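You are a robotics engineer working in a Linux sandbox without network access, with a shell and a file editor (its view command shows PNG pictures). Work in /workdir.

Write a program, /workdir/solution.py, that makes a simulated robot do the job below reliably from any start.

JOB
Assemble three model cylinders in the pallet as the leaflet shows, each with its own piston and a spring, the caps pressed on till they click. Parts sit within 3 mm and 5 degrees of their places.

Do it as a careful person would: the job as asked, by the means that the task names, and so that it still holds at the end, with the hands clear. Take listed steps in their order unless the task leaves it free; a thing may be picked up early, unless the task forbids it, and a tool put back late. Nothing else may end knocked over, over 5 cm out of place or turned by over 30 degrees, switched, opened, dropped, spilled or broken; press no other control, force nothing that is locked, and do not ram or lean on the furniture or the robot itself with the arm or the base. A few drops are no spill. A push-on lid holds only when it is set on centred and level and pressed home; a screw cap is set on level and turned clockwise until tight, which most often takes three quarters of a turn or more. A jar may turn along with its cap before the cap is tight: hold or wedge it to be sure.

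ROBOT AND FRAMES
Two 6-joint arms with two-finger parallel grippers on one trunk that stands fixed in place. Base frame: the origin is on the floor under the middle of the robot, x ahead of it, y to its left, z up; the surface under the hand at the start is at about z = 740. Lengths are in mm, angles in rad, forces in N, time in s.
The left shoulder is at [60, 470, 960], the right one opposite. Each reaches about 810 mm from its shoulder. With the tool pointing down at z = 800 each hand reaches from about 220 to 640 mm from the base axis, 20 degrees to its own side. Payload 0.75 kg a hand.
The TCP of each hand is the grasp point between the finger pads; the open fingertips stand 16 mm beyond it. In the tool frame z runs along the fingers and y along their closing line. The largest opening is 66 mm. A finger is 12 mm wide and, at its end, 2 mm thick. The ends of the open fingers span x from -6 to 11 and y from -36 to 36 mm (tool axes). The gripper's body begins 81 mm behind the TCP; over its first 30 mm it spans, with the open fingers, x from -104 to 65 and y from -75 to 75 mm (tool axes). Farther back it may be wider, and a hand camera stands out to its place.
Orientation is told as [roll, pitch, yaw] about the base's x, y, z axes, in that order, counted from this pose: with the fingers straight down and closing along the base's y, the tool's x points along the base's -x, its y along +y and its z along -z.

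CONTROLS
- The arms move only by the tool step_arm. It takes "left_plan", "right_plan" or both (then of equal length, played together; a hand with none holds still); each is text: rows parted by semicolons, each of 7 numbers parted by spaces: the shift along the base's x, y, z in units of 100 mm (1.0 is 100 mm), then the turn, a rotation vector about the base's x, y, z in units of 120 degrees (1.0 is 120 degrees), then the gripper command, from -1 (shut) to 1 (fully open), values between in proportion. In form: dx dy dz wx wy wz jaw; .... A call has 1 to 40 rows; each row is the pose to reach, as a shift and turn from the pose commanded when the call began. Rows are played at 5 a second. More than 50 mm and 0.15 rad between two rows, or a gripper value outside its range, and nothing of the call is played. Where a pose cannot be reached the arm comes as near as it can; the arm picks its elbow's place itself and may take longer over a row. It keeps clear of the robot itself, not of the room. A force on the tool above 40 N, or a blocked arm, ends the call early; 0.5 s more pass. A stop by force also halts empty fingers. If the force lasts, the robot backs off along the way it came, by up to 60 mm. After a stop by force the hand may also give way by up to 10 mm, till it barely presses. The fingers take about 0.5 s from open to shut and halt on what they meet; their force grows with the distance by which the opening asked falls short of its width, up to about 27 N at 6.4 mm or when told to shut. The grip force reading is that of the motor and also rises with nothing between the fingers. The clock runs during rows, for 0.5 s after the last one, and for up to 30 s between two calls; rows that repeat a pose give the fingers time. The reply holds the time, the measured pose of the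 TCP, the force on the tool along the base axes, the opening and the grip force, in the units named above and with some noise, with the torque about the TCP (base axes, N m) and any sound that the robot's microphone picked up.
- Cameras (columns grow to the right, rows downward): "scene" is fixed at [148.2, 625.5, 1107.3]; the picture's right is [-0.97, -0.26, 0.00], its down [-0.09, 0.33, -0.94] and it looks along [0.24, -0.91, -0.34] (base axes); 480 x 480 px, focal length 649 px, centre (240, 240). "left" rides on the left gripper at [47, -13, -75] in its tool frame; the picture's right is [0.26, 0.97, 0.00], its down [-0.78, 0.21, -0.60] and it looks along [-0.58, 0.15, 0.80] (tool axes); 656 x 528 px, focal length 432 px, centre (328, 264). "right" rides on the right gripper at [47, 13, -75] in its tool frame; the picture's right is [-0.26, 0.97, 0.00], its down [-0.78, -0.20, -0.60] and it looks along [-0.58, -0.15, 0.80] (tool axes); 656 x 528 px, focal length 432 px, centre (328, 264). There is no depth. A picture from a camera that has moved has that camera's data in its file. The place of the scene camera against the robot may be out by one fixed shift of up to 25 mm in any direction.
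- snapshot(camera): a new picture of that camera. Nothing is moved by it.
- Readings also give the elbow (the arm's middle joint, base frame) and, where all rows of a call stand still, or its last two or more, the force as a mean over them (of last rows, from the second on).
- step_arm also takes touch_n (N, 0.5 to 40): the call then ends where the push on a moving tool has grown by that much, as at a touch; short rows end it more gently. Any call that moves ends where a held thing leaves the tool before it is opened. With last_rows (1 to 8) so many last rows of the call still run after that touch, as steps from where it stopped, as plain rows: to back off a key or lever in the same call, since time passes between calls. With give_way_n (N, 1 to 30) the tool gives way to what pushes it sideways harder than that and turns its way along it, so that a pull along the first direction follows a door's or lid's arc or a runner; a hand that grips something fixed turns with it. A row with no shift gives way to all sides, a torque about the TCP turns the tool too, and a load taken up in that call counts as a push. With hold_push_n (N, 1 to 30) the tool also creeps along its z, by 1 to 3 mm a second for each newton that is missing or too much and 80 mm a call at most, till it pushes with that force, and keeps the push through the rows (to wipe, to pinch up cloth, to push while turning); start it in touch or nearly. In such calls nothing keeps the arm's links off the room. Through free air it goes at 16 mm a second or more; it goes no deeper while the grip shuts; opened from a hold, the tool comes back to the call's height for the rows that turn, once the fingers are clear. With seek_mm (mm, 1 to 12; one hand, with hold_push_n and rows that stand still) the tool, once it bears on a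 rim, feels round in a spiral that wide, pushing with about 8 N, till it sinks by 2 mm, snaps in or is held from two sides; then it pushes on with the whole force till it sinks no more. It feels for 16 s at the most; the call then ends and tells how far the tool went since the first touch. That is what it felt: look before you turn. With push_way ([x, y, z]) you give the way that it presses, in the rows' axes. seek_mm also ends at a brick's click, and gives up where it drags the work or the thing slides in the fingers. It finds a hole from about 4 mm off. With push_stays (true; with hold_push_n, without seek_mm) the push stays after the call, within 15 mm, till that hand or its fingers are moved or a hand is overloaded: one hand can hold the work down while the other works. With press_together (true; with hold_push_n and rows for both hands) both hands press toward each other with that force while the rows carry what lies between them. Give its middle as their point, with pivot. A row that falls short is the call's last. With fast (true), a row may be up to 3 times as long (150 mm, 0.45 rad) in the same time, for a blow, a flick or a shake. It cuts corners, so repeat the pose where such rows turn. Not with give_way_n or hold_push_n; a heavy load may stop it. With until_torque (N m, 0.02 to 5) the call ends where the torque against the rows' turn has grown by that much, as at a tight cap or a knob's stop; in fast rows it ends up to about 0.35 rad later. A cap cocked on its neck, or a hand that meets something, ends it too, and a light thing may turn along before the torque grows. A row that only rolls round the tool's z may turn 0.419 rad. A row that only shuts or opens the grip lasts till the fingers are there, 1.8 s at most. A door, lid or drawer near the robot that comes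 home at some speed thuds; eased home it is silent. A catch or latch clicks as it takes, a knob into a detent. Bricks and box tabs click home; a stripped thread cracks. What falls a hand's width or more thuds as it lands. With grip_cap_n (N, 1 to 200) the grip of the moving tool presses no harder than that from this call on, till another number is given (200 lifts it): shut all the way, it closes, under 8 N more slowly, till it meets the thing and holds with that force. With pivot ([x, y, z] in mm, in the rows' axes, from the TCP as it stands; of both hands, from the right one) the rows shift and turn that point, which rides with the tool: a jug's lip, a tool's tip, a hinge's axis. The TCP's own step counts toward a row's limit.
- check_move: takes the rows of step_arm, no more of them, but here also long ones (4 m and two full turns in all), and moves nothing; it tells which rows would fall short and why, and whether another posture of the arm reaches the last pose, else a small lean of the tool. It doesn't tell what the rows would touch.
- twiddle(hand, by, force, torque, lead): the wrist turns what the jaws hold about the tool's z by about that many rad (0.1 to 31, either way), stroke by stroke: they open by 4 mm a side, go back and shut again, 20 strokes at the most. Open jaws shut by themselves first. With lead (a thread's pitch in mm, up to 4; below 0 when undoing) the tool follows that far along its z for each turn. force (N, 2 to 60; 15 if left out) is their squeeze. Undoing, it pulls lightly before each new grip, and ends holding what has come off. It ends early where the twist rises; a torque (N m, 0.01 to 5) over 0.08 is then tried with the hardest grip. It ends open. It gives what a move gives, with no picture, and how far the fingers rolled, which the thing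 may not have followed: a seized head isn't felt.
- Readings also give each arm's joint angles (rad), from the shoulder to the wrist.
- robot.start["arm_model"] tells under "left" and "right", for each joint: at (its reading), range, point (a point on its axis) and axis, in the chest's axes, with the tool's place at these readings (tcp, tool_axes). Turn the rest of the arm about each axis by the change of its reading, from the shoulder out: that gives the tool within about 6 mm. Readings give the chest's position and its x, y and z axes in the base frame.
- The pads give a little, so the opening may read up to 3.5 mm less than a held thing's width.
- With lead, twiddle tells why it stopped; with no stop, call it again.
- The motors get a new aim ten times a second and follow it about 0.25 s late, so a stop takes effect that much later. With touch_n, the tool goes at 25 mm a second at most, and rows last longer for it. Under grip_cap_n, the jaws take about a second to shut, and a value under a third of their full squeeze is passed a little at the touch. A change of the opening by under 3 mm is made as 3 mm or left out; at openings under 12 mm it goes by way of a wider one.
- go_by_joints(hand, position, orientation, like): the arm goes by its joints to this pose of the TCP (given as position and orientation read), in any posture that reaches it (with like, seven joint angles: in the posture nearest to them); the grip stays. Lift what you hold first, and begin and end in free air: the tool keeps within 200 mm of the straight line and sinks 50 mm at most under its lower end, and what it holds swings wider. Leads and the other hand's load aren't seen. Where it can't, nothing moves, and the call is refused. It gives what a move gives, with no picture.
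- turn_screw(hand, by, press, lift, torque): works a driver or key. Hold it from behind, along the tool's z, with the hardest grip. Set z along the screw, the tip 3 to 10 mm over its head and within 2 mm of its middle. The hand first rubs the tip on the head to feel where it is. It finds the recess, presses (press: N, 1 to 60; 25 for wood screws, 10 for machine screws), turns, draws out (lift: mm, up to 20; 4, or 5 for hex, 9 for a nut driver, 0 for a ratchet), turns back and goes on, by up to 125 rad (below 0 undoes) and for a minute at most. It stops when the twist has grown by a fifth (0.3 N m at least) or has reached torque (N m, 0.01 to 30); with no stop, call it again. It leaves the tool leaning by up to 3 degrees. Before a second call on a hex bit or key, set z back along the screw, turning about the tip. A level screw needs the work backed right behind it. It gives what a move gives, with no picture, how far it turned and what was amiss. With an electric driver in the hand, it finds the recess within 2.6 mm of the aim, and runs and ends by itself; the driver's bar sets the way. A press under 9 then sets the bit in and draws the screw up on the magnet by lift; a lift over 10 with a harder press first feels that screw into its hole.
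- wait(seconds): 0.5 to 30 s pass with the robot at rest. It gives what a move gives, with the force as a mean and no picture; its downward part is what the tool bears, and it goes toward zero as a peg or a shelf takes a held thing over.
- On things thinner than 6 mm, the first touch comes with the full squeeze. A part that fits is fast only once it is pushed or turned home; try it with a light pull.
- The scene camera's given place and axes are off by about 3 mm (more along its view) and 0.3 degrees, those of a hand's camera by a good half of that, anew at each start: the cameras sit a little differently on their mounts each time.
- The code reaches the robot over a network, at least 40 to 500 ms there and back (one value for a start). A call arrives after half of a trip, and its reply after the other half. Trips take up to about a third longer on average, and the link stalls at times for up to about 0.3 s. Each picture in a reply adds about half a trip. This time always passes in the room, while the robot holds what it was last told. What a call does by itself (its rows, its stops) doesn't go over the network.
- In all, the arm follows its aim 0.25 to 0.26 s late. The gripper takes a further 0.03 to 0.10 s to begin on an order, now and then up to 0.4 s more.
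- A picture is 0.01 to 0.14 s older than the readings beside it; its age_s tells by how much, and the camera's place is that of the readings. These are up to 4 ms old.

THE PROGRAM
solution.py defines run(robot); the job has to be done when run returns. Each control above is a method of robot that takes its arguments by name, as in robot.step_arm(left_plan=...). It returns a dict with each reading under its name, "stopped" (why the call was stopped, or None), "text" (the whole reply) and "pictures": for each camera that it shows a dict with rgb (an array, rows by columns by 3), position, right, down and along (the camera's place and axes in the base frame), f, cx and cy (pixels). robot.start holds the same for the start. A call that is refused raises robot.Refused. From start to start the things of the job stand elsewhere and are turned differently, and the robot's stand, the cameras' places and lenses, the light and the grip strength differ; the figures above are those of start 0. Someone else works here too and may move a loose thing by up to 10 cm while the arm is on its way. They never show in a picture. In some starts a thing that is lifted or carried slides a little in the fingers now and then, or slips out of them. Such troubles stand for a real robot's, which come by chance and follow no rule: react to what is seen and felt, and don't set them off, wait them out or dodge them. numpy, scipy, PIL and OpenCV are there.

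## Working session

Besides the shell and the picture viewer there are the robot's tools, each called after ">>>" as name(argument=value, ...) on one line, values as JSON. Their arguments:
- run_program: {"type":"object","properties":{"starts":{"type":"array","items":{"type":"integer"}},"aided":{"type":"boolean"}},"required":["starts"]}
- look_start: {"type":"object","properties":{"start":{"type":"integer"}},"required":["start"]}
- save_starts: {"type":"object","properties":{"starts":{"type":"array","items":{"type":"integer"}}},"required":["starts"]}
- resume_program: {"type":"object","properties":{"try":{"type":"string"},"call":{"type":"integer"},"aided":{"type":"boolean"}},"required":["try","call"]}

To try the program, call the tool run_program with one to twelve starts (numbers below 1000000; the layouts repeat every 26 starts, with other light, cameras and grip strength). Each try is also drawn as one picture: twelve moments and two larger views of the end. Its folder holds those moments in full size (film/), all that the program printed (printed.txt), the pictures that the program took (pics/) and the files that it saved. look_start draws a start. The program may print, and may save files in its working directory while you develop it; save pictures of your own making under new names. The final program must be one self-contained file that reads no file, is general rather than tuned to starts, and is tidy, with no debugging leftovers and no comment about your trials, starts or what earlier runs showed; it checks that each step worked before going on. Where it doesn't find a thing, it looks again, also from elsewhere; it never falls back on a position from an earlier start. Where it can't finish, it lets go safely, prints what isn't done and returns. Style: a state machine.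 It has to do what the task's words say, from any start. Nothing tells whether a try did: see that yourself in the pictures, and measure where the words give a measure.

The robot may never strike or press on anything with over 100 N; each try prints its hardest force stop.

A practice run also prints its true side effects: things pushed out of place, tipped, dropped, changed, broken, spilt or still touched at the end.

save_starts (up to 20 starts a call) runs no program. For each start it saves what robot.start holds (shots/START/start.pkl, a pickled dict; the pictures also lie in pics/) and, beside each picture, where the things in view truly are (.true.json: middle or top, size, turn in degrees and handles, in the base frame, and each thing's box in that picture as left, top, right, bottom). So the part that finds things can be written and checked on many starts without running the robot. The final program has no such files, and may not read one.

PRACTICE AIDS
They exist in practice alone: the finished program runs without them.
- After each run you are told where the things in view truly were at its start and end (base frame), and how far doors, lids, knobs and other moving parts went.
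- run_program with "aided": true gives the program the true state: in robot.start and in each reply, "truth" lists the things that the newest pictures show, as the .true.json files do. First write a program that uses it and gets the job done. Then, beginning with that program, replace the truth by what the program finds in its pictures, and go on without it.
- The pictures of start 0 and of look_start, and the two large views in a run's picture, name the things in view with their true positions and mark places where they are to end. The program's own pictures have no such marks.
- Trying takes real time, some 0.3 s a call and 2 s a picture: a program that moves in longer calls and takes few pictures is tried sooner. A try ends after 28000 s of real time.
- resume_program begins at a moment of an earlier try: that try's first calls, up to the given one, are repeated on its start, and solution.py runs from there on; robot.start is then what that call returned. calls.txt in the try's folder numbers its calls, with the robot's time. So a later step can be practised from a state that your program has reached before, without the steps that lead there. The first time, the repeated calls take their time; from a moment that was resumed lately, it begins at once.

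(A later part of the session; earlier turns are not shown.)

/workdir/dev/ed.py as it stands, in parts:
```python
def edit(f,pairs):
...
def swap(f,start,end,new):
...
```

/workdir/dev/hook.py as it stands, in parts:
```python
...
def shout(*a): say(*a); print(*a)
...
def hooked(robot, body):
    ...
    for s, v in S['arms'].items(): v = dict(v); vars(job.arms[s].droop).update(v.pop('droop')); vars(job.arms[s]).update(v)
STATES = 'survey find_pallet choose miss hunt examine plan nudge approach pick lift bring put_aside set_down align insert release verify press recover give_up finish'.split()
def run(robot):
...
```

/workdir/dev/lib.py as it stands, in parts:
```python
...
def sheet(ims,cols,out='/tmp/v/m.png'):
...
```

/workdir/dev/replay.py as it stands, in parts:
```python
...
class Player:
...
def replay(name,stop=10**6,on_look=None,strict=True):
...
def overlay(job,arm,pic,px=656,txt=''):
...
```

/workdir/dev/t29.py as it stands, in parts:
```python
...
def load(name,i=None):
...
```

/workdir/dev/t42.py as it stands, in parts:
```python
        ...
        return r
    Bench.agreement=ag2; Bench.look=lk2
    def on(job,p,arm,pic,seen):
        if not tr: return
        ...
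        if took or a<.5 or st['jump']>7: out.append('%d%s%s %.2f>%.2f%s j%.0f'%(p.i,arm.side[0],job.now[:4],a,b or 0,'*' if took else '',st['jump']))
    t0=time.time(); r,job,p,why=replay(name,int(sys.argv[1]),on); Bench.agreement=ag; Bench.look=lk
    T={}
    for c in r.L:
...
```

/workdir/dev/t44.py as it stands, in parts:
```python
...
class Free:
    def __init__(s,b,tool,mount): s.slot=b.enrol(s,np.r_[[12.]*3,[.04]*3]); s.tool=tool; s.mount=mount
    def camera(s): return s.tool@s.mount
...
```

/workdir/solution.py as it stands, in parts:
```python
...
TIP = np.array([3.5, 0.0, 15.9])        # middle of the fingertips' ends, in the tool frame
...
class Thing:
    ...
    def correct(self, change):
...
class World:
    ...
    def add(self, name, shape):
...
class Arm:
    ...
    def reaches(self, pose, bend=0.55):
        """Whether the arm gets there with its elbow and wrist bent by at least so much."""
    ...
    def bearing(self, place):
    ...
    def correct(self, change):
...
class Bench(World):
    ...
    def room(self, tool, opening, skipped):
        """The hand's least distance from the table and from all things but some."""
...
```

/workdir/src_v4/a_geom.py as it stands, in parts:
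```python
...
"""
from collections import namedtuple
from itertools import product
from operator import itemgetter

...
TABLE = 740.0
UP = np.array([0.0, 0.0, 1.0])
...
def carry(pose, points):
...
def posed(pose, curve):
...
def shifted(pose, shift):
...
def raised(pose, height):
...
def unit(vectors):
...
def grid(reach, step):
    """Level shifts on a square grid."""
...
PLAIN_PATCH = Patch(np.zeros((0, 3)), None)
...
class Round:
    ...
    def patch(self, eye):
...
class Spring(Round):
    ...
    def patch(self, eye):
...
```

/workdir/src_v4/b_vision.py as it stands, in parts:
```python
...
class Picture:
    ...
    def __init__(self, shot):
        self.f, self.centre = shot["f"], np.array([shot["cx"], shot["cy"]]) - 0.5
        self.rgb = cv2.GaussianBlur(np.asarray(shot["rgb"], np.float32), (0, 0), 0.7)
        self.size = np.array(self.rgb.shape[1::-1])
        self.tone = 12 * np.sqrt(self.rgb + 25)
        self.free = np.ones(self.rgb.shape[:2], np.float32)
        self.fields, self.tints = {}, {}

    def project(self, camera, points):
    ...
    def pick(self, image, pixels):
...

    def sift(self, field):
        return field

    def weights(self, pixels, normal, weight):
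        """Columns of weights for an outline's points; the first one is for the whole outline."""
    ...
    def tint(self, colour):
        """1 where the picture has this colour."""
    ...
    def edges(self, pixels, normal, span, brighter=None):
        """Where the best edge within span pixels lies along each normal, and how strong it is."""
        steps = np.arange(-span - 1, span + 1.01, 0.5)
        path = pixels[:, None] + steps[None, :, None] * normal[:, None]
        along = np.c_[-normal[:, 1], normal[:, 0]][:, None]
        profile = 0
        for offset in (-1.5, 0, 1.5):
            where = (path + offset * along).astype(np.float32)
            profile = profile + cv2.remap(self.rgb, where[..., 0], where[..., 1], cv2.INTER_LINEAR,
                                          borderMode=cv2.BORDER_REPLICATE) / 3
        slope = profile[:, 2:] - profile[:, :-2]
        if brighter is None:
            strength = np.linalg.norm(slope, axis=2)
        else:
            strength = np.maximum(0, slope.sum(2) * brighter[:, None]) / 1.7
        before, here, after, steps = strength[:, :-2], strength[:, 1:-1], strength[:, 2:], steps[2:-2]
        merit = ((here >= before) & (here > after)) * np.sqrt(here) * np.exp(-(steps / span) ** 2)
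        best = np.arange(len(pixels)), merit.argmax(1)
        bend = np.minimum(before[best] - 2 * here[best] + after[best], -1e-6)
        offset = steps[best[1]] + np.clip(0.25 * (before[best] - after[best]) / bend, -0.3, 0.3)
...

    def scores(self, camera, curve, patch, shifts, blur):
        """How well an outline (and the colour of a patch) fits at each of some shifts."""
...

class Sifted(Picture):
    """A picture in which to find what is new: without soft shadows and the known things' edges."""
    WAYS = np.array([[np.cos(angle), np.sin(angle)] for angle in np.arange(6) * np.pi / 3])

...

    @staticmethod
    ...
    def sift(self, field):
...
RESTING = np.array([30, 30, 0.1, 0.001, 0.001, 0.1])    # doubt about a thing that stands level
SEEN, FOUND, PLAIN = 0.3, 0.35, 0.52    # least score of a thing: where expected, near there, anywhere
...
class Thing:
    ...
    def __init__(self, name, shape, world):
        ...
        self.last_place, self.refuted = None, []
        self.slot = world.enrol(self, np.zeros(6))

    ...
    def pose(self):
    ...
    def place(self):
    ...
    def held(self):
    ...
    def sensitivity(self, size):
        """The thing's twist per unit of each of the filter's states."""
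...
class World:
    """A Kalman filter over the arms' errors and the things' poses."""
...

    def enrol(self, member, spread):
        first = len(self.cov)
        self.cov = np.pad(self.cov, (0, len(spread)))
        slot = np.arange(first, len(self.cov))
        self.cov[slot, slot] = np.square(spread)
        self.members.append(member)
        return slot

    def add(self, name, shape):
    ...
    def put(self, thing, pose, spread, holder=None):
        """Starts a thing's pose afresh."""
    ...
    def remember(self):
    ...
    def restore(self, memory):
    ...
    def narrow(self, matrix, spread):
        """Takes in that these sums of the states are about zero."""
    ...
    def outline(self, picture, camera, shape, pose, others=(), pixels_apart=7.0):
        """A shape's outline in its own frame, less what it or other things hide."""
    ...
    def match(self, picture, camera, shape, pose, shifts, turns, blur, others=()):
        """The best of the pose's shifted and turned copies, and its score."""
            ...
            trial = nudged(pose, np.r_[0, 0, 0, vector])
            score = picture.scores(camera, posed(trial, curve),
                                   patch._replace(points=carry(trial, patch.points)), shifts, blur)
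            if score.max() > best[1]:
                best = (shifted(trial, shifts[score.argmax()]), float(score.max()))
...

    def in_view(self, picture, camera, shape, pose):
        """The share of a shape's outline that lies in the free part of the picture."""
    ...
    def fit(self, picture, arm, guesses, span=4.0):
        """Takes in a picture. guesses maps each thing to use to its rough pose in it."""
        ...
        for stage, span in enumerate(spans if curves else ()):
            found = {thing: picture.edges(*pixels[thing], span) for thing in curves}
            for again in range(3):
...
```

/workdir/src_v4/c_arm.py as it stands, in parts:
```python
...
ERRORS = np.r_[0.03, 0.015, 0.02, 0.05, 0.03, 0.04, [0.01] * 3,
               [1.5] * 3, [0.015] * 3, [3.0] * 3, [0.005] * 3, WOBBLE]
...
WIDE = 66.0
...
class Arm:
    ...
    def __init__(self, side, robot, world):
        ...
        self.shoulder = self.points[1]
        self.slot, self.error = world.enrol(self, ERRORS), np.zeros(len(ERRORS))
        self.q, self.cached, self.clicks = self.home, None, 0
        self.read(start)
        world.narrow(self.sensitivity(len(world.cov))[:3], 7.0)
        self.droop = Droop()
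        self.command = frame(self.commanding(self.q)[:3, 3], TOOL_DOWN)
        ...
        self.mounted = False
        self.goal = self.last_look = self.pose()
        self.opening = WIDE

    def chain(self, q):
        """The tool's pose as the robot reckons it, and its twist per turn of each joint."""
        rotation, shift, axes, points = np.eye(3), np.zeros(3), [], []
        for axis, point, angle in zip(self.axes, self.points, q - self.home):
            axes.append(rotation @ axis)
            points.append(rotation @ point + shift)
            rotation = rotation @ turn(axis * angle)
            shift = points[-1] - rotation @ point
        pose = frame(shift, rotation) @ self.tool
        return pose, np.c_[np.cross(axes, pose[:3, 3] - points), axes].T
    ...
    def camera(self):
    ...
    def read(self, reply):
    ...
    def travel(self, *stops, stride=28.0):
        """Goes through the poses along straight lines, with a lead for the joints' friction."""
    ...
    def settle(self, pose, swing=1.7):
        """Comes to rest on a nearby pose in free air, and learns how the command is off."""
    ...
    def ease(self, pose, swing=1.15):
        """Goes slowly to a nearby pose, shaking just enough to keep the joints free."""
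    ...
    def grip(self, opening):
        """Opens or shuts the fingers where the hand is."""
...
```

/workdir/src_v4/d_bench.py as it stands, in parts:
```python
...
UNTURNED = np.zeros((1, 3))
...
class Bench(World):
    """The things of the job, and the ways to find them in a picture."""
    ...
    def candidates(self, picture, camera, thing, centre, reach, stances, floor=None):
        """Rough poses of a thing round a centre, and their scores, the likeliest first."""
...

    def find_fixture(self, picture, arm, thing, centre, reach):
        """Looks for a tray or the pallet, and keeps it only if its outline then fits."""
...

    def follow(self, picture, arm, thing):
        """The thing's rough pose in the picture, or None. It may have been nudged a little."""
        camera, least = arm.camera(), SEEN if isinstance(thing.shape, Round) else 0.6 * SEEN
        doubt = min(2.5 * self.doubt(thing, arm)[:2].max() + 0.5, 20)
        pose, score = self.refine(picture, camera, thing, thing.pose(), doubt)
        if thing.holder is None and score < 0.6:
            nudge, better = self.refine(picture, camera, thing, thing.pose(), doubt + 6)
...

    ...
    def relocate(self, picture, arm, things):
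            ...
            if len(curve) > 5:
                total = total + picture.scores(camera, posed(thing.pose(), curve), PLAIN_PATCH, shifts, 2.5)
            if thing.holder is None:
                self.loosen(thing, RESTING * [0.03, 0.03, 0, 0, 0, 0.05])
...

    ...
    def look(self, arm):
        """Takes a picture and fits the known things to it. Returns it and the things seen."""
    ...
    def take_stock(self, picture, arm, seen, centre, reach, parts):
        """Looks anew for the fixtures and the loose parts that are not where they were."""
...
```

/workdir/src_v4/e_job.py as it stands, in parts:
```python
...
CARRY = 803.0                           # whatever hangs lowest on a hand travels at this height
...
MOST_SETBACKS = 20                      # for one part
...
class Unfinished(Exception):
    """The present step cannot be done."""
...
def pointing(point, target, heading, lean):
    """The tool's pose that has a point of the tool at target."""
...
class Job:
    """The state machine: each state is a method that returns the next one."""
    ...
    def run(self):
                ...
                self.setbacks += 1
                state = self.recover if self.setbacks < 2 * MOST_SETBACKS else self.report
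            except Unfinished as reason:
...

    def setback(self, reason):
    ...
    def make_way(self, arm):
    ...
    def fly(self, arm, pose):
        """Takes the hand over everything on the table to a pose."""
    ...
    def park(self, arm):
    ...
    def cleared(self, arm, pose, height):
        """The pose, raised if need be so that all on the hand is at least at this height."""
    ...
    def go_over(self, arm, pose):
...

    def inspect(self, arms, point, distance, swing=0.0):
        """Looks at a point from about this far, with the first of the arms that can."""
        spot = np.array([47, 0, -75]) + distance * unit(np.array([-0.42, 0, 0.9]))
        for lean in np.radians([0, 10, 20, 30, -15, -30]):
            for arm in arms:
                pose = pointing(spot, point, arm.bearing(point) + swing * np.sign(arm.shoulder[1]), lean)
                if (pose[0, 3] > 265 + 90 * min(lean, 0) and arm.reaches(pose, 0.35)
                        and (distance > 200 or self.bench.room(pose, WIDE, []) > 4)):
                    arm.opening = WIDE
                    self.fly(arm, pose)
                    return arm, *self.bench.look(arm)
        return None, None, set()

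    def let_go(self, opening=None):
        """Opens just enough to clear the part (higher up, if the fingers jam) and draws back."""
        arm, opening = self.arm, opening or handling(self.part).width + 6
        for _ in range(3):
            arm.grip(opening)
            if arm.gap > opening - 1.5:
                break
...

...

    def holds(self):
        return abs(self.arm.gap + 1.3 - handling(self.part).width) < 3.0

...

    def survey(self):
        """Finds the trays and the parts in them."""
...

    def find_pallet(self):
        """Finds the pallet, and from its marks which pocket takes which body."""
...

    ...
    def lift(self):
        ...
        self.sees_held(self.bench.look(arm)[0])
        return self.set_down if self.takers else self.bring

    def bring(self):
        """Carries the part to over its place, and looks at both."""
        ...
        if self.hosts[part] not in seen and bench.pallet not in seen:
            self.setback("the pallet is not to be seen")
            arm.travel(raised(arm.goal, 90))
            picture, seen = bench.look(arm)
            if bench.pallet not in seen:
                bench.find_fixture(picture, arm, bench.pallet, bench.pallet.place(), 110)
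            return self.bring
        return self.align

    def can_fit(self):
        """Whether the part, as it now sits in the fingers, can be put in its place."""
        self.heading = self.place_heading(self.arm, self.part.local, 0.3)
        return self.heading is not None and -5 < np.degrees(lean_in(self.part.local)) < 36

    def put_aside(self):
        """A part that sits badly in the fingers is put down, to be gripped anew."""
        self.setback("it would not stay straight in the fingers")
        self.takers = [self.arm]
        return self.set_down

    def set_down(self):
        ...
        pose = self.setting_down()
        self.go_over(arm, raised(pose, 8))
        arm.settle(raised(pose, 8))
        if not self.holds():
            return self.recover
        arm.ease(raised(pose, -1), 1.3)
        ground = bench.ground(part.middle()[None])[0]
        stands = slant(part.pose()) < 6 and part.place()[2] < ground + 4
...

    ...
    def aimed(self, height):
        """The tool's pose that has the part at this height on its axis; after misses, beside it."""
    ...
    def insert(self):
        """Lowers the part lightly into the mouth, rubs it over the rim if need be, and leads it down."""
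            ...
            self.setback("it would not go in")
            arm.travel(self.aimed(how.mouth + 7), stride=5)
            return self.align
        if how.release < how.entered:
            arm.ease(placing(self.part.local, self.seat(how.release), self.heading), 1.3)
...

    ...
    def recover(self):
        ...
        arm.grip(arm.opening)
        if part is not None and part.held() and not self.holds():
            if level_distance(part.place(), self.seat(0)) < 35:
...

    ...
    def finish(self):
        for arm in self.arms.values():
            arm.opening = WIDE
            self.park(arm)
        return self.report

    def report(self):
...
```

View /tmp/v/m.png

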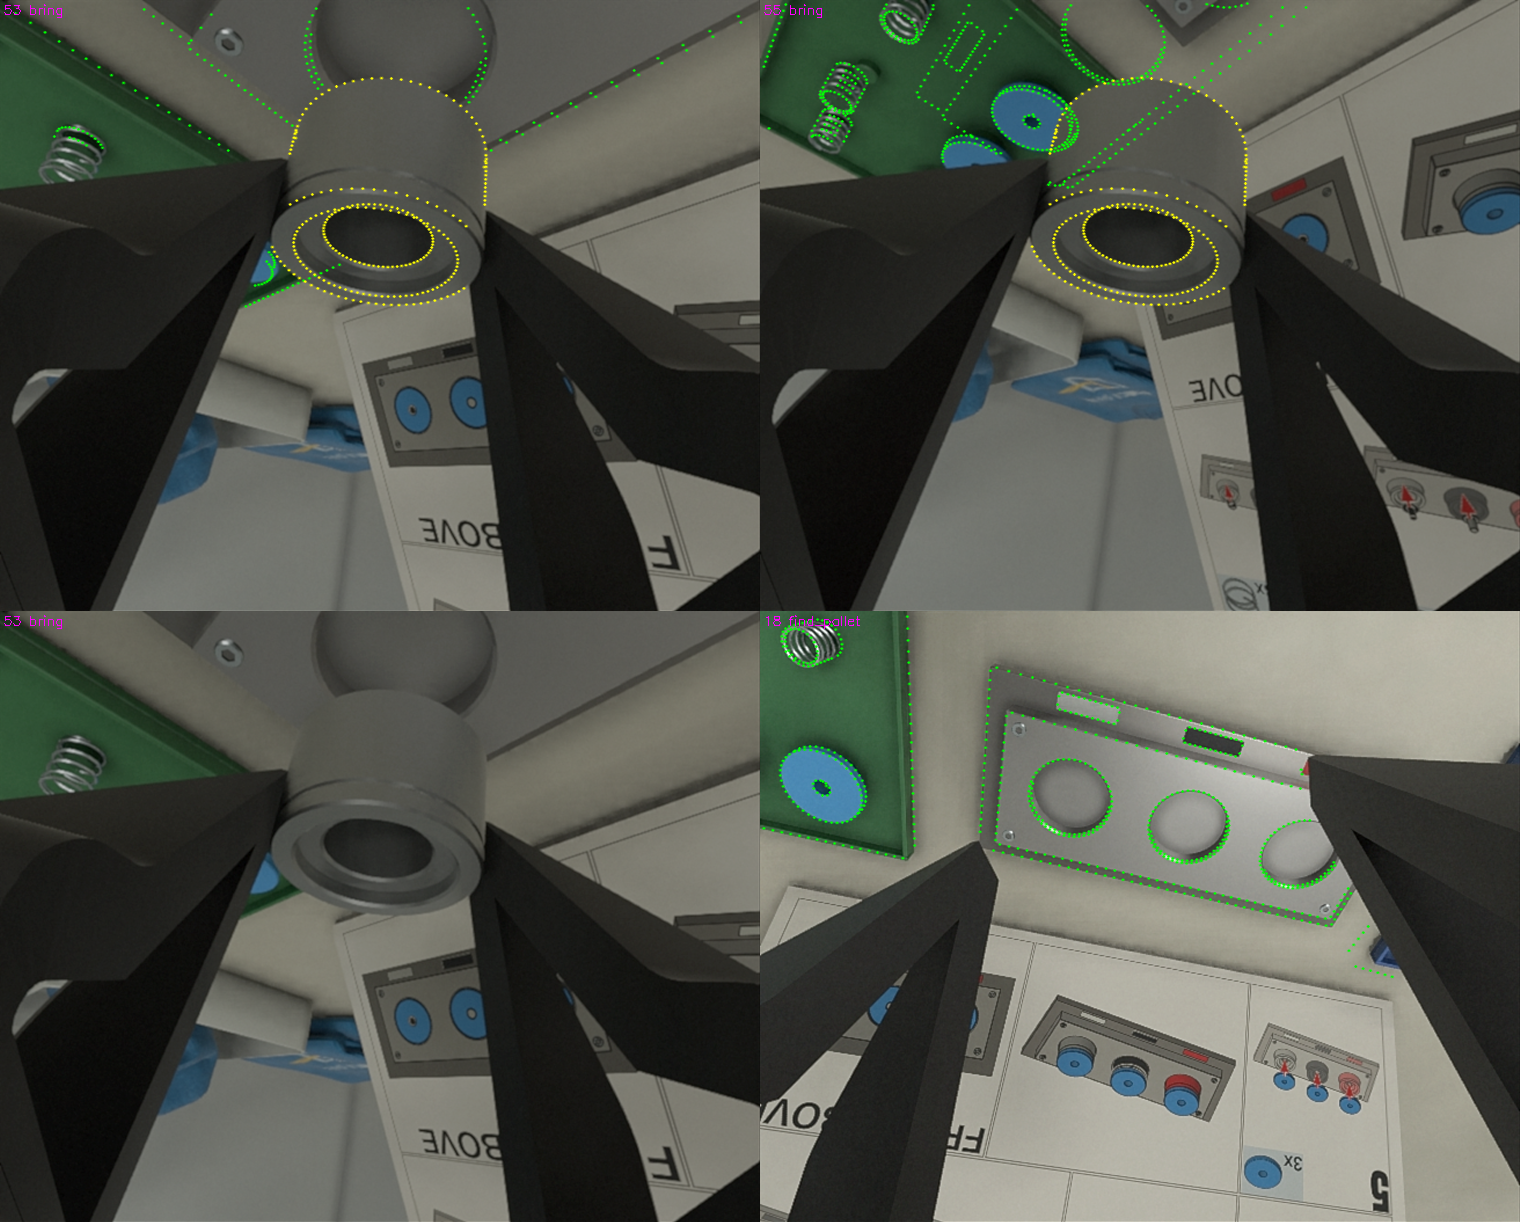

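```bash
cd /workdir; python3 - <<'E'
import sys; sys.path.insert(0,'dev')
from ed import *
edit('b_vision.py',[
("""        self.free = np.ones(self.rgb.shape[:2], np.float32)
        self.fields, self.tints = {}, {}
""","""        self.free = self.gate = np.ones(self.rgb.shape[:2], np.float32)
        self.fields, self.tints, self.borders = {}, {}, {}

    def showing(self, shape):
        \"\"\"The picture in which to seek a shape's outline.\"\"\"
        if isinstance(shape, Tray) and shape.colour not in self.borders:
            self.borders[shape.colour] = Bordered(self, shape.colour)
        return self.borders[shape.colour] if isinstance(shape, Tray) else self
"""),
("""    def sift(self, field):
        return field

""","""    def sift(self, field):
        return field * self.gate[..., None]

"""),
("""        merit = ((here >= before) & (here > after)) * np.sqrt(here) * np.exp(-(steps / span) ** 2)
""","""        merit = (((here >= before) & (here > after)) * self.pick(self.gate, path[:, 2:-2])
                 * np.sqrt(here) * np.exp(-(steps / span) ** 2))
"""),
("""class Sifted(Picture):
""","""class Bordered(Picture):
    \"\"\"A picture in which only the border of one colour counts as an edge.\"\"\"

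    def __init__(self, picture, colour):
        gate = cv2.morphologyEx(picture.tint(colour), cv2.MORPH_GRADIENT, np.ones((5, 5)))
        vars(self).update(vars(picture), gate=gate, fields={})


class Sifted(Picture):
"""),
("""            score = picture.scores(camera, posed(trial, curve),
                                   patch._replace(points=carry(trial, patch.points)), shifts, blur)
""","""            score = picture.showing(shape).scores(camera, posed(trial, curve),
                                                  patch._replace(points=carry(trial, patch.points)), shifts, blur)
"""),
("found = {thing: picture.edges(*pixels[thing], span) for thing in curves}","found = {thing: picture.showing(thing.shape).edges(*pixels[thing], span) for thing in curves}"),
])
edit('d_bench.py',[
("""                total = total + picture.scores(camera, posed(thing.pose(), curve), PLAIN_PATCH, shifts, 2.5)
""","""                curve = posed(thing.pose(), curve)
                total = total + picture.showing(thing.shape).scores(camera, curve, PLAIN_PATCH, shifts, 2.5)
"""),
("""        camera, least = arm.camera(), SEEN if isinstance(thing.shape, Round) else 0.6 * SEEN
""","""        camera, least = arm.camera(), SEEN
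        if thing in self.fixtures:
            least *= min(0.6, 1.2 * self.in_view(picture, camera, thing.shape, thing.pose()))
"""),
])
E
cat > /tmp/rr.sh <<'E'
cd /workdir
R1="023_start1165 022_start333 022_start230 022_start127 023_start25 023_start333 023_start640 023_start745"; R2="023_start850 023_start955 023_start1060 022_start42 022_start46 022_start436 022_start539 022_start25"
export OMP_NUM_THREADS=1
python3 dev/t42.py $1 $R1 > /tmp/a1.txt 2>&1 &
python3 dev/t42.py $1 $R2 > /tmp/a2.txt 2>&1; wait; cat /tmp/a1.txt /tmp/a2.txt | cut -c1-330
E
time bash /tmp/rr.sh 110
```

```text
start1165 state align not bring  n12 q 0.84 min 0.73 jump 0.8 fix -0,0,-0.2 -0,0,0.2 -0,0,-0.0 || 
start333 diverged at 23 n4 q 0.89 min 0.83 jump 0.5 fix 0,0,-0.2 0,-0,0.2 0,-0,0.0 || 
start230 diverged at 11 n1 q 0.89 min 0.89 jump 0.4 fix 2,2,0.9 || 
start127 state set_down not ali n12 q 0.78 min 0.25 jump 1.2 fix 2,-1,-0.3 -2,-2,-0.3 -0,-1,-0.5 || 28lpick 0.25>0.25 j1
start25 diverged at 11 n1 q 0.86 min 0.86 jump 0.3 fix 3,1,0.1 || 
start333 diverged at 23 n4 q 0.89 min 0.85 jump 0.6 fix -0,0,-0.3 -0,-1,0.0 -0,-1,0.0 || 
start640 end n23 q 0.84 min 0.71 jump 1.2 fix -5,2,0.0 -5,1,0.1 -5,1,0.0 || 18rsurv 0.94>0.00 j8
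start745 state align not verify n16 q 0.79 min 0.63 jump 1.3 fix -2,2,0.0 0,1,0.3 -0,1,0.2 || 14rsurv 0.95>0.00 j7
start850 state approach not pic n8 q 0.68 min 0.22 jump 8.5 fix -1,6,0.3 3,6,0.4 1,5,0.4 || 14rsurv 0.57>0.95* j31 | 20rappr 0.25>0.00 j33 | 28rlift 0.22>0.00 j0
start955 end n23 q 0.79 min 0.51 jump 0.7 fix -3,1,0.2 -1,-0,0.3 -2,-0,0.2 || 106lalig 0.50>0.69* j1
start1060 state set_down not bri n11 q 0.75 min 0.54 jump 1.4 fix -3,-1,-0.2 -4,-2,-0.1 -3,-2,-0.1 || 
start42 end n25 q 0.81 min 0.69 jump 0.9 fix -5,0,-0.1 -5,0,-0.0 -4,-0,-0.0 || 18rsurv 0.92>0.00 j8
start46 state align not verify n20 q 0.77 min 0.54 jump 0.9 fix -3,1,0.1 -2,-1,0.0 -2,-0,0.1 || 18rfind 0.89>0.00 j7
start436 end n25 q 0.81 min 0.58 jump 1.0 fix -2,1,0.3 -1,-1,0.2 -1,0,0.2 || 18rfind 0.95>0.00 j15
start539 state hunt not lift at n11 q 0.88 min 0.80 jump 1.1 fix -3,1,0.4 -2,0,0.3 -2,1,0.2 || 
start25 end n20 q 0.76 min 0.31 jump 0.9 fix 3,0,-0.0 3,-1,0.0 4,-1,-0.1 || 56rlift 0.31>0.36 j0
real	6m28.332s
user	10m48.037s
sys	0m15.674s
```

```bash
cd /workdir; cat > dev/t46.py <<'E'
"""t46.py run:idx,idx ... : overlays from replays"""
from replay import *
ims=[]
for a in sys.argv[2:]:
    name,idx=a.split(':'); idx=[int(i) for i in idx.split(',')]; keep={}
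    def on(job,p,arm,pic,seen): keep['last']=(job,arm,pic,p.i)
    snap=Player.snapshot
    def flush():
        if 'last' in keep:
            job,arm,pic,i=keep.pop('last')
            if i in idx: ims.append(overlay(job,arm,pic,int(sys.argv[1]),'%s %d'%(name[4:],i)))
    step=Player.step_arm
    def step2(s,**k): flush(); return step(s,**k)
    Player.step_arm=step2
    print(name,replay(name,max(idx),on)[3]); flush(); Player.step_arm=step
sheet(ims,3)
E
python3 dev/t46.py 540 023_start850:11,14,18,20 022_start127:28 022_start25:56 022_start436:16,18 022_start230:8; head -8 runs/022_start230/log.txt; head -8 runs/023_start25/log.txt
```

```text
023_start850 end
022_start127 end
022_start25 end
022_start436 end
022_start230 end
survey #0 t=0 
   look #3 l n0 gap 66.0 
   look #6 l n1 gap 66.0 
   look #8 l n6 gap 66.0 
   look #11 r n0 gap 66.0 
   look #14 r n1 gap 66.0 
   look #16 r n7 gap 66.0 
find_pallet #16 t=66 
survey #0 t=0 
   look #3 l n0 gap 66.1 
   look #6 l n1 gap 66.1 
   look #8 l n6 gap 66.1 
   look #11 r n0 gap 66.1 
   look #14 r n1 gap 66.1 
   look #16 r n7 gap 66.1 
find_pallet #16 t=69 
```

View /tmp/v/m.png

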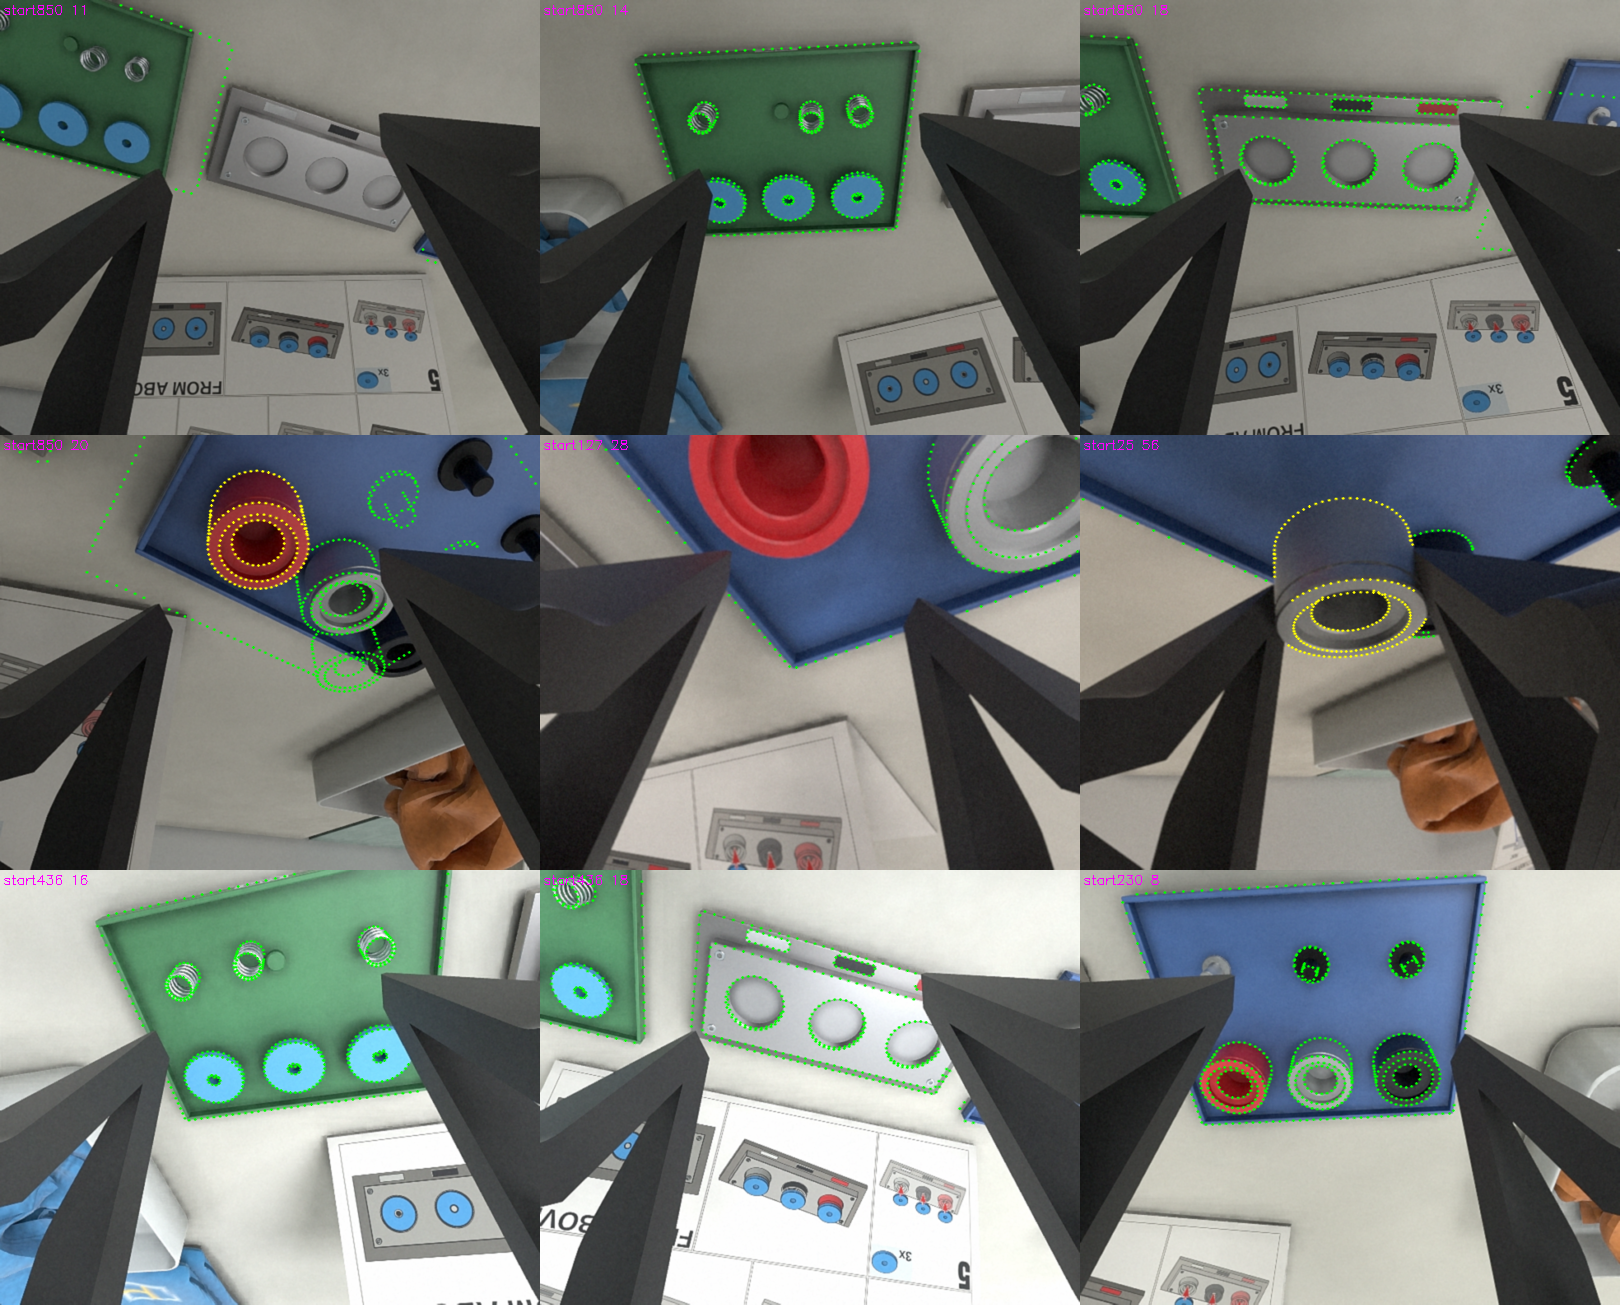

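```bash
cd /workdir; python3 - <<'E'
import sys; sys.path.insert(0,'dev')
from show import *
n=0
for d in sorted(glob.glob('runs/0[12]*')):
    try: L=pickle.load(open(d+'/log.pkl','rb'))
    except Exception: continue
    first={}; most={}; n+=1
    for i,c in enumerate(L):
        for t in c[2].get('truth',[]):
            m=t['name']
            if 'tray' in m or 'pallet' in m:
                p=np.array(t['centre']); first.setdefault(m,p); most[m]=max(most.get(m,0),np.linalg.norm(p-first[m]))
    big={k[:9]:round(v) for k,v in most.items() if v>2}
    if big: print(d,big)
print(n)
E
```

```text
runs/012_start14 {'green par': 2}
runs/012_start2 {'green par': 2}
runs/018_start8 {'green par': 3}
runs/022_start436 {'green par': 2}
runs/022_start46 {'green par': 4}
runs/022_start539 {'green par': 3}
runs/023_start1060 {'green par': 2}
runs/023_start333 {'green par': 2}
runs/023_start745 {'green par': 3}
runs/023_start850 {'green par': 2}
43
```

```bash
cd /workdir; python3 - <<'E'
import sys; sys.path.insert(0,'dev')
from ed import *
edit('a_geom.py',[("from collections import namedtuple\n","from collections import namedtuple\nfrom contextlib import suppress\n")])
swap('d_bench.py','    def find_fixture(','    def follow(','''    def glimpse(self, picture, arm, thing, centre, reach):
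        """The rough pose of a tray or the pallet, or None."""
        found = self.candidates(picture, arm.camera(), thing, centre, reach, thing.shape.stances)
        return found[0][0] if found and found[0][1] > 0.12 else None

    def find_fixture(self, picture, arm, thing, centre, reach):
        """Looks for a tray or the pallet, and keeps it only if its outline then fits."""
        pose, before = self.glimpse(picture, arm, thing, centre, reach), self.remember()
        if pose is not None:
            self.put(thing, shifted(pose, (TABLE - pose[2, 3]) * UP), RESTING)
            if self.fit(picture, arm, {thing: pose}, 12.0).get(thing, 0) > 0.55:
                return True
        self.restore(before)
        return False

''')
edit('b_vision.py',[
("""    def enrol(self, member, spread):
        first = len(self.cov)
        self.cov = np.pad(self.cov, (0, len(spread)))
        slot = np.arange(first, len(self.cov))
        self.cov[slot, slot] = np.square(spread)
        self.members.append(member)
        return slot
""","""    def enrol(self, member, count):
        \"\"\"Makes room for a member's states.\"\"\"
        self.members.append(member)
        self.cov = np.pad(self.cov, (0, count))
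        return np.arange(len(self.cov) - count, len(self.cov))
"""),
("world.enrol(self, np.zeros(6))","world.enrol(self, 6)"),
])
edit('c_arm.py',[
("""        self.slot, self.error = world.enrol(self, ERRORS), np.zeros(len(ERRORS))
        self.q, self.cached, self.clicks = self.home, None, 0
        self.read(start)
        world.narrow(self.sensitivity(len(world.cov))[:3], 7.0)
""","""        self.slot = world.enrol(self, len(ERRORS))
        self.q, self.cached, self.clicks = self.home, None, 0
        self.read(start)
        self.unlearn()
"""),
("""        self.goal = self.last_look = self.pose()
        self.opening = WIDE
""","""        self.opening = WIDE

    def unlearn(self):
        \"\"\"Takes the readings for true, with all the doubt that is due to them.\"\"\"
        cov = self.world.cov
        cov[self.slot, :] = cov[:, self.slot] = 0
        cov[self.slot, self.slot] = ERRORS ** 2
        self.error, self.cached = np.zeros(len(ERRORS)), None
        self.world.narrow(self.sensitivity(len(cov))[:3], 7.0)
        self.goal = self.last_look = self.pose()
"""),
])
edit('e_job.py',[
("state = self.recover if self.setbacks < 2 * MOST_SETBACKS else self.report","state = self.recover if self.setbacks < 2 * MOST_SETBACKS else self.finish"),
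("""        \"\"\"Looks at a point from about this far, with the first of the arms that can.\"\"\"
        spot = np.array([47, 0, -75]) + distance * unit(np.array([-0.42, 0, 0.9]))
        for lean in np.radians([0, 10, 20, 30, -15, -30]):
""","""        \"\"\"Looks at a point from about this far, with the first of the arms that can.

        The line of sight passes between the fingertips or, if they hold a part, under it.
        \"\"\"
        laden = self.laden()
        spot = np.array([47, 0, -75]) + distance * np.array([-0.77, 0, 0.64] if laden else [-0.423, 0, 0.906])
        for lean in np.radians([-25, -35, -15, 0] if laden else [0, 10, 20, 30, -15, -30]):
"""),
("""                    arm.opening = WIDE
                    self.fly(arm, pose)
""","""                    arm.opening = 0.0 if laden else WIDE
                    self.fly(arm, pose)
"""),
("""    def holds(self):
""","""    def laden(self):
        return self.part is not None and self.part.held()

    def holds(self):
"""),
("""            self.setback("the pallet is not to be seen")
            arm.travel(raised(arm.goal, 90))
            picture, seen = bench.look(arm)
            if bench.pallet not in seen:
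                bench.find_fixture(picture, arm, bench.pallet, bench.pallet.place(), 110)
            return self.bring
        return self.align
""","""            self.setback("the pallet is not to be seen")
            return self.regain
        return self.align

    def regain(self):
        \"\"\"The pallet is not where it seemed: looks for it afresh, and trusts nothing learnt of the arm.\"\"\"
        arm, bench = self.arm, self.bench
        self.make_way(arm)
        arm.travel(self.cleared(arm, arm.goal, CARRY + 20))
        arm.unlearn()
        for distance, swing in ((280, 0.3), (240, -0.3), (330, 0.7), (330, -0.7), (380, 0)):
            _, picture, seen = self.inspect([arm], bench.pallet.place(), distance, swing)
            if not self.holds():
                return self.recover
            if picture and (bench.find_fixture(picture, arm, bench.pallet, bench.pallet.place(), 110)
                            or bench.pallet in seen):
                return self.bring
        raise Unfinished("the pallet is not to be seen")
"""),
("""        self.go_over(arm, raised(pose, 8))
        arm.settle(raised(pose, 8))
        if not self.holds():
            return self.recover
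        arm.ease(raised(pose, -1), 1.3)
        ground =""","""        with suppress(Interrupted):     # it has met the ground early, or has slipped out just over it
            self.go_over(arm, raised(pose, 8))
            arm.settle(raised(pose, 8))
            arm.ease(raised(pose, -1), 1.3)
        ground ="""),
("""            arm.travel(self.aimed(how.mouth + 7), stride=5)
            return self.align
""","""            arm.travel(self.aimed(how.mouth + 7), stride=5)
            return self.align if self.misses % 4 else self.regain
"""),
("if part is not None and part.held() and not self.holds():","if self.laden() and not self.holds():"),
("""            return self.set_down if self.takers else self.bring
        arm.grip(WIDE)
""","""            return self.set_down if self.takers else self.regain
        arm.grip(WIDE)
"""),
("""        for arm in self.arms.values():
            arm.opening = WIDE
            self.park(arm)
        return self.report
""","""        \"\"\"Takes the open hands clear, with a second try if a move is stopped.\"\"\"
        for arm in 2 * [self.arm, *self.arms.values()]:
            arm.opening = WIDE
            with suppress(Interrupted):
                self.park(arm)
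        return self.report
"""),
])
swap('e_job.py','    def survey(','    def find_pallet(','''    def find_tray(self, arm, tray):
        """Seeks a tray from high up, then fits it in a picture aimed at it, and returns that."""
        for x, y in ((420, 230), (420, 380), (420, 90), (540, 200), (540, 380), (340, 230)):
            point = np.array([x, y * np.sign(arm.shoulder[1]), TABLE])
            picture = self.inspect([arm], point, 360)[1]
            rough = picture and self.bench.glimpse(picture, arm, tray, point, 200)
            if rough is not None:
                arm.settle(arm.goal)
                point = np.r_[rough[:2, 3], TABLE]
                picture = self.inspect([arm], point, 280)[1]
                if picture and self.bench.find_fixture(picture, arm, tray, point, 110):
                    return picture
        raise Unfinished("the %s is not to be seen" % tray.name)

    def survey(self):
        """Finds the trays and the parts in them."""
        bench = self.bench
        for colour, arm in zip(("blue", "green"), self.arms.values()):
            tray, stock = bench.trays[colour], bench.stock[colour]
            picture = self.find_tray(arm, tray)
            bench.take_stock(picture, arm, {tray}, tray.place(), 100, stock)
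            for distance, swing in ((240, 0.5), (240, -0.5), (300, 0.9), (300, -0.9)):
                _, picture, seen = self.inspect([arm], tray.place(), distance, swing)
                if picture:
                    bench.take_stock(picture, arm, seen, tray.place(), 100, stock)
                if all(part.local is not None for part in stock):
                    break
        return self.find_pallet

''')
E
sed -i 's/bring put_aside/bring regain put_aside/' dev/hook.py dev/replay.py
sed -i 's/s.slot=b.enrol(s,np.r_\[\[12.\]\*3,\[.04\]\*3\]);/s.slot=b.enrol(s,6); b.cov[s.slot,s.slot]=np.r_[[12.]*3,[.04]*3]**2;/' dev/t44.py
python3 - <<'E'
import re
s=open('/workdir/dev/t42.py').read()
s=s.replace("    Bench.agreement=ag2; Bench.look=lk2\n","""    Bench.agreement=ag2; Bench.look=lk2; ft=World.fit; F=[]
    def ft2(s,p,a,g,span=4.):
        r=ft(s,p,a,g,span)
        if span==12: F.append('%.2f'%max(r.values(),default=0))
        return r
    World.fit=ft2
""").replace("Bench.agreement=ag; Bench.look=lk\n","Bench.agreement=ag; Bench.look=lk; World.fit=ft\n").replace("'||',","'F',*F,'||',")
open('/workdir/dev/t42.py','w').write(s)
E
time bash /tmp/rr.sh 60
```

```text
start1165 state align not bring  n11 q 0.83 min 0.71 jump 1.0 fix -1,1,-0.1 0,0,0.3 -0,1,0.1 F 1.00 0.90 0.89 || 
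start333 diverged at 23 n3 q 0.86 min 0.83 jump 0.5 fix -1,1,-0.0 0,0,0.4 -0,1,0.2 F 1.00 0.95 0.94 || 
start230 diverged at 11 n1 q 0.88 min 0.88 jump 4.8 fix 1,3,2.8 F 1.00 || 
start127 state set_down not ali n12 q 0.77 min 0.26 jump 1.2 fix 1,-1,-0.2 -2,-2,-0.3 -0,-2,-0.4 F 0.99 0.95 0.88 || 28lpick 0.26>0.25 j1
start25 state hunt not lift at n6 q 0.84 min 0.81 jump 1.0 fix 2,2,0.4 3,1,0.3 3,1,0.1 F 0.99 0.81 0.85 || 
start333 diverged at 23 n3 q 0.88 min 0.87 jump 0.5 fix -1,1,-0.1 0,0,0.3 -0,0,0.2 F 1.00 0.93 0.95 || 
start640 diverged at 12 n2 q 0.90 min 0.87 jump 1.2 fix -4,1,1.2 F 0.99 || 
start745 end n11 q 0.81 min 0.65 jump 1.5 fix -2,2,0.1 -0,1,0.4 -1,1,0.2 F 0.92 0.94 0.85 || 18rfind 0.93>0.00 j9
start850 end n8 q 0.75 min 0.31 jump 1.5 fix 1,1,0.1 2,1,0.2 2,1,0.1 F 0.96 0.95 0.88 || 20rappr 0.79>0.00 j8 | 50rlift 0.31>0.34 j0
start955 end n10 q 0.84 min 0.76 jump 1.5 fix -4,2,0.4 -1,3,0.2 -2,1,0.3 F 1.00 0.94 0.91 || 
start1060 state set_down not bri n11 q 0.75 min 0.53 jump 1.3 fix -4,-1,-0.2 -5,-2,-0.1 -4,-2,-0.1 F 1.00 0.94 0.91 || 
start42 diverged at 12 n2 q 0.87 min 0.87 jump 1.0 fix -4,1,0.7 F 0.96 || 
start46 end n13 q 0.79 min 0.70 jump 0.9 fix -3,-1,-0.2 -4,-2,-0.1 -3,-2,-0.1 F 0.96 0.95 0.94 || 
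start436 end n12 q 0.81 min 0.63 jump 1.0 fix -3,-2,-0.2 -5,-2,-0.1 -3,-2,-0.2 F 0.90 0.95 0.94 || 
start539 state hunt not lift at n10 q 0.86 min 0.74 jump 1.5 fix -4,1,0.5 -2,1,0.4 -2,1,0.3 F 1.00 0.95 0.88 || 
start25 end n11 q 0.77 min 0.30 jump 0.9 fix 2,1,0.2 3,0,0.2 3,0,0.1 F 0.99 0.78 0.85 || 56rlift 0.30>0.34 j0
real	7m23.881s
user	13m27.708s
sys	0m19.034s
```

```bash
cd /workdir; cat > /tmp/t.py <<'E'
import sys; sys.path.insert(0,'dev')
from replay import *
fp=Bench.find_part
def fp2(s,picture,arm,part,centre,reach):
    camera=arm.camera()
    c=s.candidates(picture,camera,part,centre,reach,part.shape.stances)[:4]
    f=[s.match(picture,camera,part.shape,pose,grid(2.5,.5),UNTURNED,1.) for pose,_ in c]
    print('  ',part.name,[(p[:2,3].round().tolist(),round(a[1],2),round(q,2)) for a,(p,q) in zip(c,f)][:2])
    fp(s,picture,arm,part,centre,reach)
Bench.find_part=fp2
print(replay('022_start230',10)[3])
Bench.find_part=fp
def on(job,p,arm,pic,seen): print(p.i,job.now,job.part in seen,arm.gap)
h=Job.holds
def h2(s): r=h(s); print('holds',r,s.arm.gap); return r
Job.holds=h2
print(replay('023_start25',34,on)[3])
E
python3 /tmp/t.py | cut -c1-200; python3 dev/t46.py 656 022_start230:6,8
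```

```text
   red body [([417.0, 55.0], 0.74, 0.88), ([421.0, 51.0], 0.35, 0.53)]
   black body [([404.0, 165.0], 0.58, 0.75), ([404.0, 165.0], 0.52, 0.75)]
   silver body [([410.0, 111.0], 0.61, 0.77), ([402.0, 114.0], 0.25, 0.36)]
   piston of the red cylinder [([337.0, 158.0], 0.54, 0.73), ([343.0, 103.0], 0.51, 0.7)]
   piston of the black cylinder [([340.0, 200.0], 0.17, 0.22), ([295.0, 125.0], 0.13, 0.18)]
   piston of the silver cylinder [([343.0, 103.0], 0.51, 0.7), ([404.0, -34.0], 0.03, 0.12)]
   piston of the black cylinder [([342.0, 51.0], 0.39, 0.48), ([342.0, 51.0], 0.23, 0.47)]
end
3 survey False 66.1
6 survey False 66.1
8 survey False 66.1
11 survey False 66.1
14 survey False 66.1
16 survey False 66.1
18 find_pallet False 66.1
20 find_pallet False 66.1
23 approach True 66.1
26 pick True 52.1
holds False 52.1
state hunt not lift at 32
022_start230 end
```

View /tmp/v/m.png

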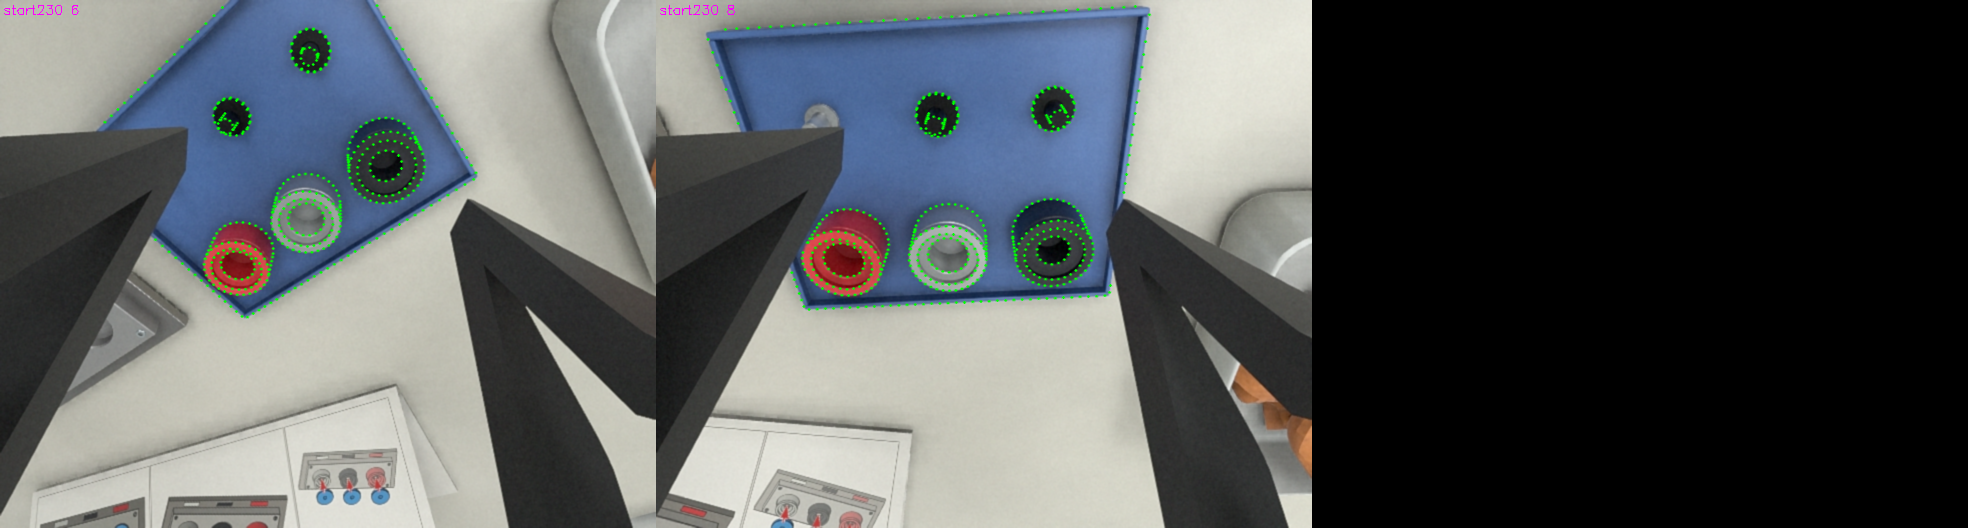

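```bash
cd /workdir; python3 - <<'E'
import sys; sys.path.insert(0,'dev')
from ed import *
swap('e_job.py','    def inspect(','    def let_go(','''    def inspect(self, arms, point, distance, swing=0.0):
        """Looks at a point from about this far, with the first of the arms that can.

        The line of sight passes between the fingertips or, if they hold a part, under it.
        """
        laden = self.laden()
        leans = np.radians([-25, -35, -15, 0] if laden else [0, 10, 20, 30, -15, -30])
        for lean, arm in product(leans, arms):
            eye = arm.mount[:3, 3]
            spot = eye + distance * unit(TIP - [65 * laden, 0, 0] - eye)
            pose = pointing(spot, point, arm.bearing(point) + swing * np.sign(arm.shoulder[1]), lean)
            if (pose[0, 3] > 265 + 90 * min(lean, 0) and arm.reaches(pose, 0.35)
                    and (distance > 200 or self.bench.room(pose, WIDE, []) > 4)):
                arm.opening = 0.0 if laden else WIDE
                self.fly(arm, pose)
                return arm, *self.bench.look(arm)
        return None, None, set()

''')
E
cat dev/x5.py | head -30; cat > dev/x6.py <<'E'

def run(robot):
    def body(job, spy):
        bring = job.bring; hit = set()
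        def bring2():
            n = len(job.done)
            if n in (2, 4, 9) and n not in hit:
                hit.add(n); arm = job.arm; change = np.zeros(len(ERRORS))
                change[15:18] = {2: (30, -28, 4), 4: (-25, 36, 6), 9: (38, 22, 0)}[n]; change[3] = 0.04
                arm.correct(change); arm.goal = arm.pose(); shout('   INJECT', n, job.part.name)
            return bring()
        job.bring = bring2
        job.run()
    hooked(robot, body)
E
dev/build.sh dev/hook.py dev/x6.py; python3 -c "import ast;ast.parse(open('solution.py').read())"
```

```text
def run(robot):
    global MOST_SETBACKS
    MOST_SETBACKS = 14
    def body(job, spy):
        seed = int(abs(robot.start['left_position'][0]) * 10 + abs(robot.start['right_position'][1]) * 1000) + SALT
        rng = np.random.default_rng(seed); b = job.bench
        todo = {p for parts, n in zip((b.bodies, b.pistons, b.springs, b.caps), COUNTS) for p in rng.permutation(parts)[:n]}
        play = Arm.play; count = [0]
        def play2(arm, path):
            part = job.part
            if job.now != 'bring' or part not in todo or arm is not job.arm or len(path) < 8: return play(arm, path)
            todo.discard(part); count[0] = 0
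            k = int(rng.integers(max(1, len(path) - LATE), len(path) - 2))
            cmds = [arm.commanding(q) for q in path[:k + 3]]
            scale = np.array([100] * 3 + [np.radians(120)] * 3); jaw = min(1, 2 * (handling(part).width + 12) / WIDE - 1)
            if k > 30: arm.send(cmds[:k - 20]); cmds = cmds[k - 20:]; k = 20
            rows = [np.r_[twist_between(arm.command, c) / scale, -1 if i < k else jaw] for i, c in enumerate(cmds)]
            try: arm.read(spy.step_arm(**{arm.side + '_plan': '; '.join(' '.join('%.6f' % v for v in r) for r in rows)}))
            except spy.Refused: todo.add(part); return play(arm, path)
            arm.command = cmds[-1]; arm.take_bearings(); arm.grip(0)
            say('DROP #%d %s row %d/%d at' % (len(LOG) - 1, part.name, k, len(path)), (part.place() - b.centre).round())
            raise Interrupted('test')
        Arm.play = play2
        fallen = Bench.find_fallen
        def fallen3(s, *a, **k):
            count[0] += 1
            if count[0] > LIMIT:
                count[0] = 0; todo.difference_update({p for p in todo if p.shape.kind == job.part.shape.kind}); raise Unfinished('test limit')
            return fallen(s, *a, **k)
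        Bench.find_fallen = fallen3
2245 solution.py
```

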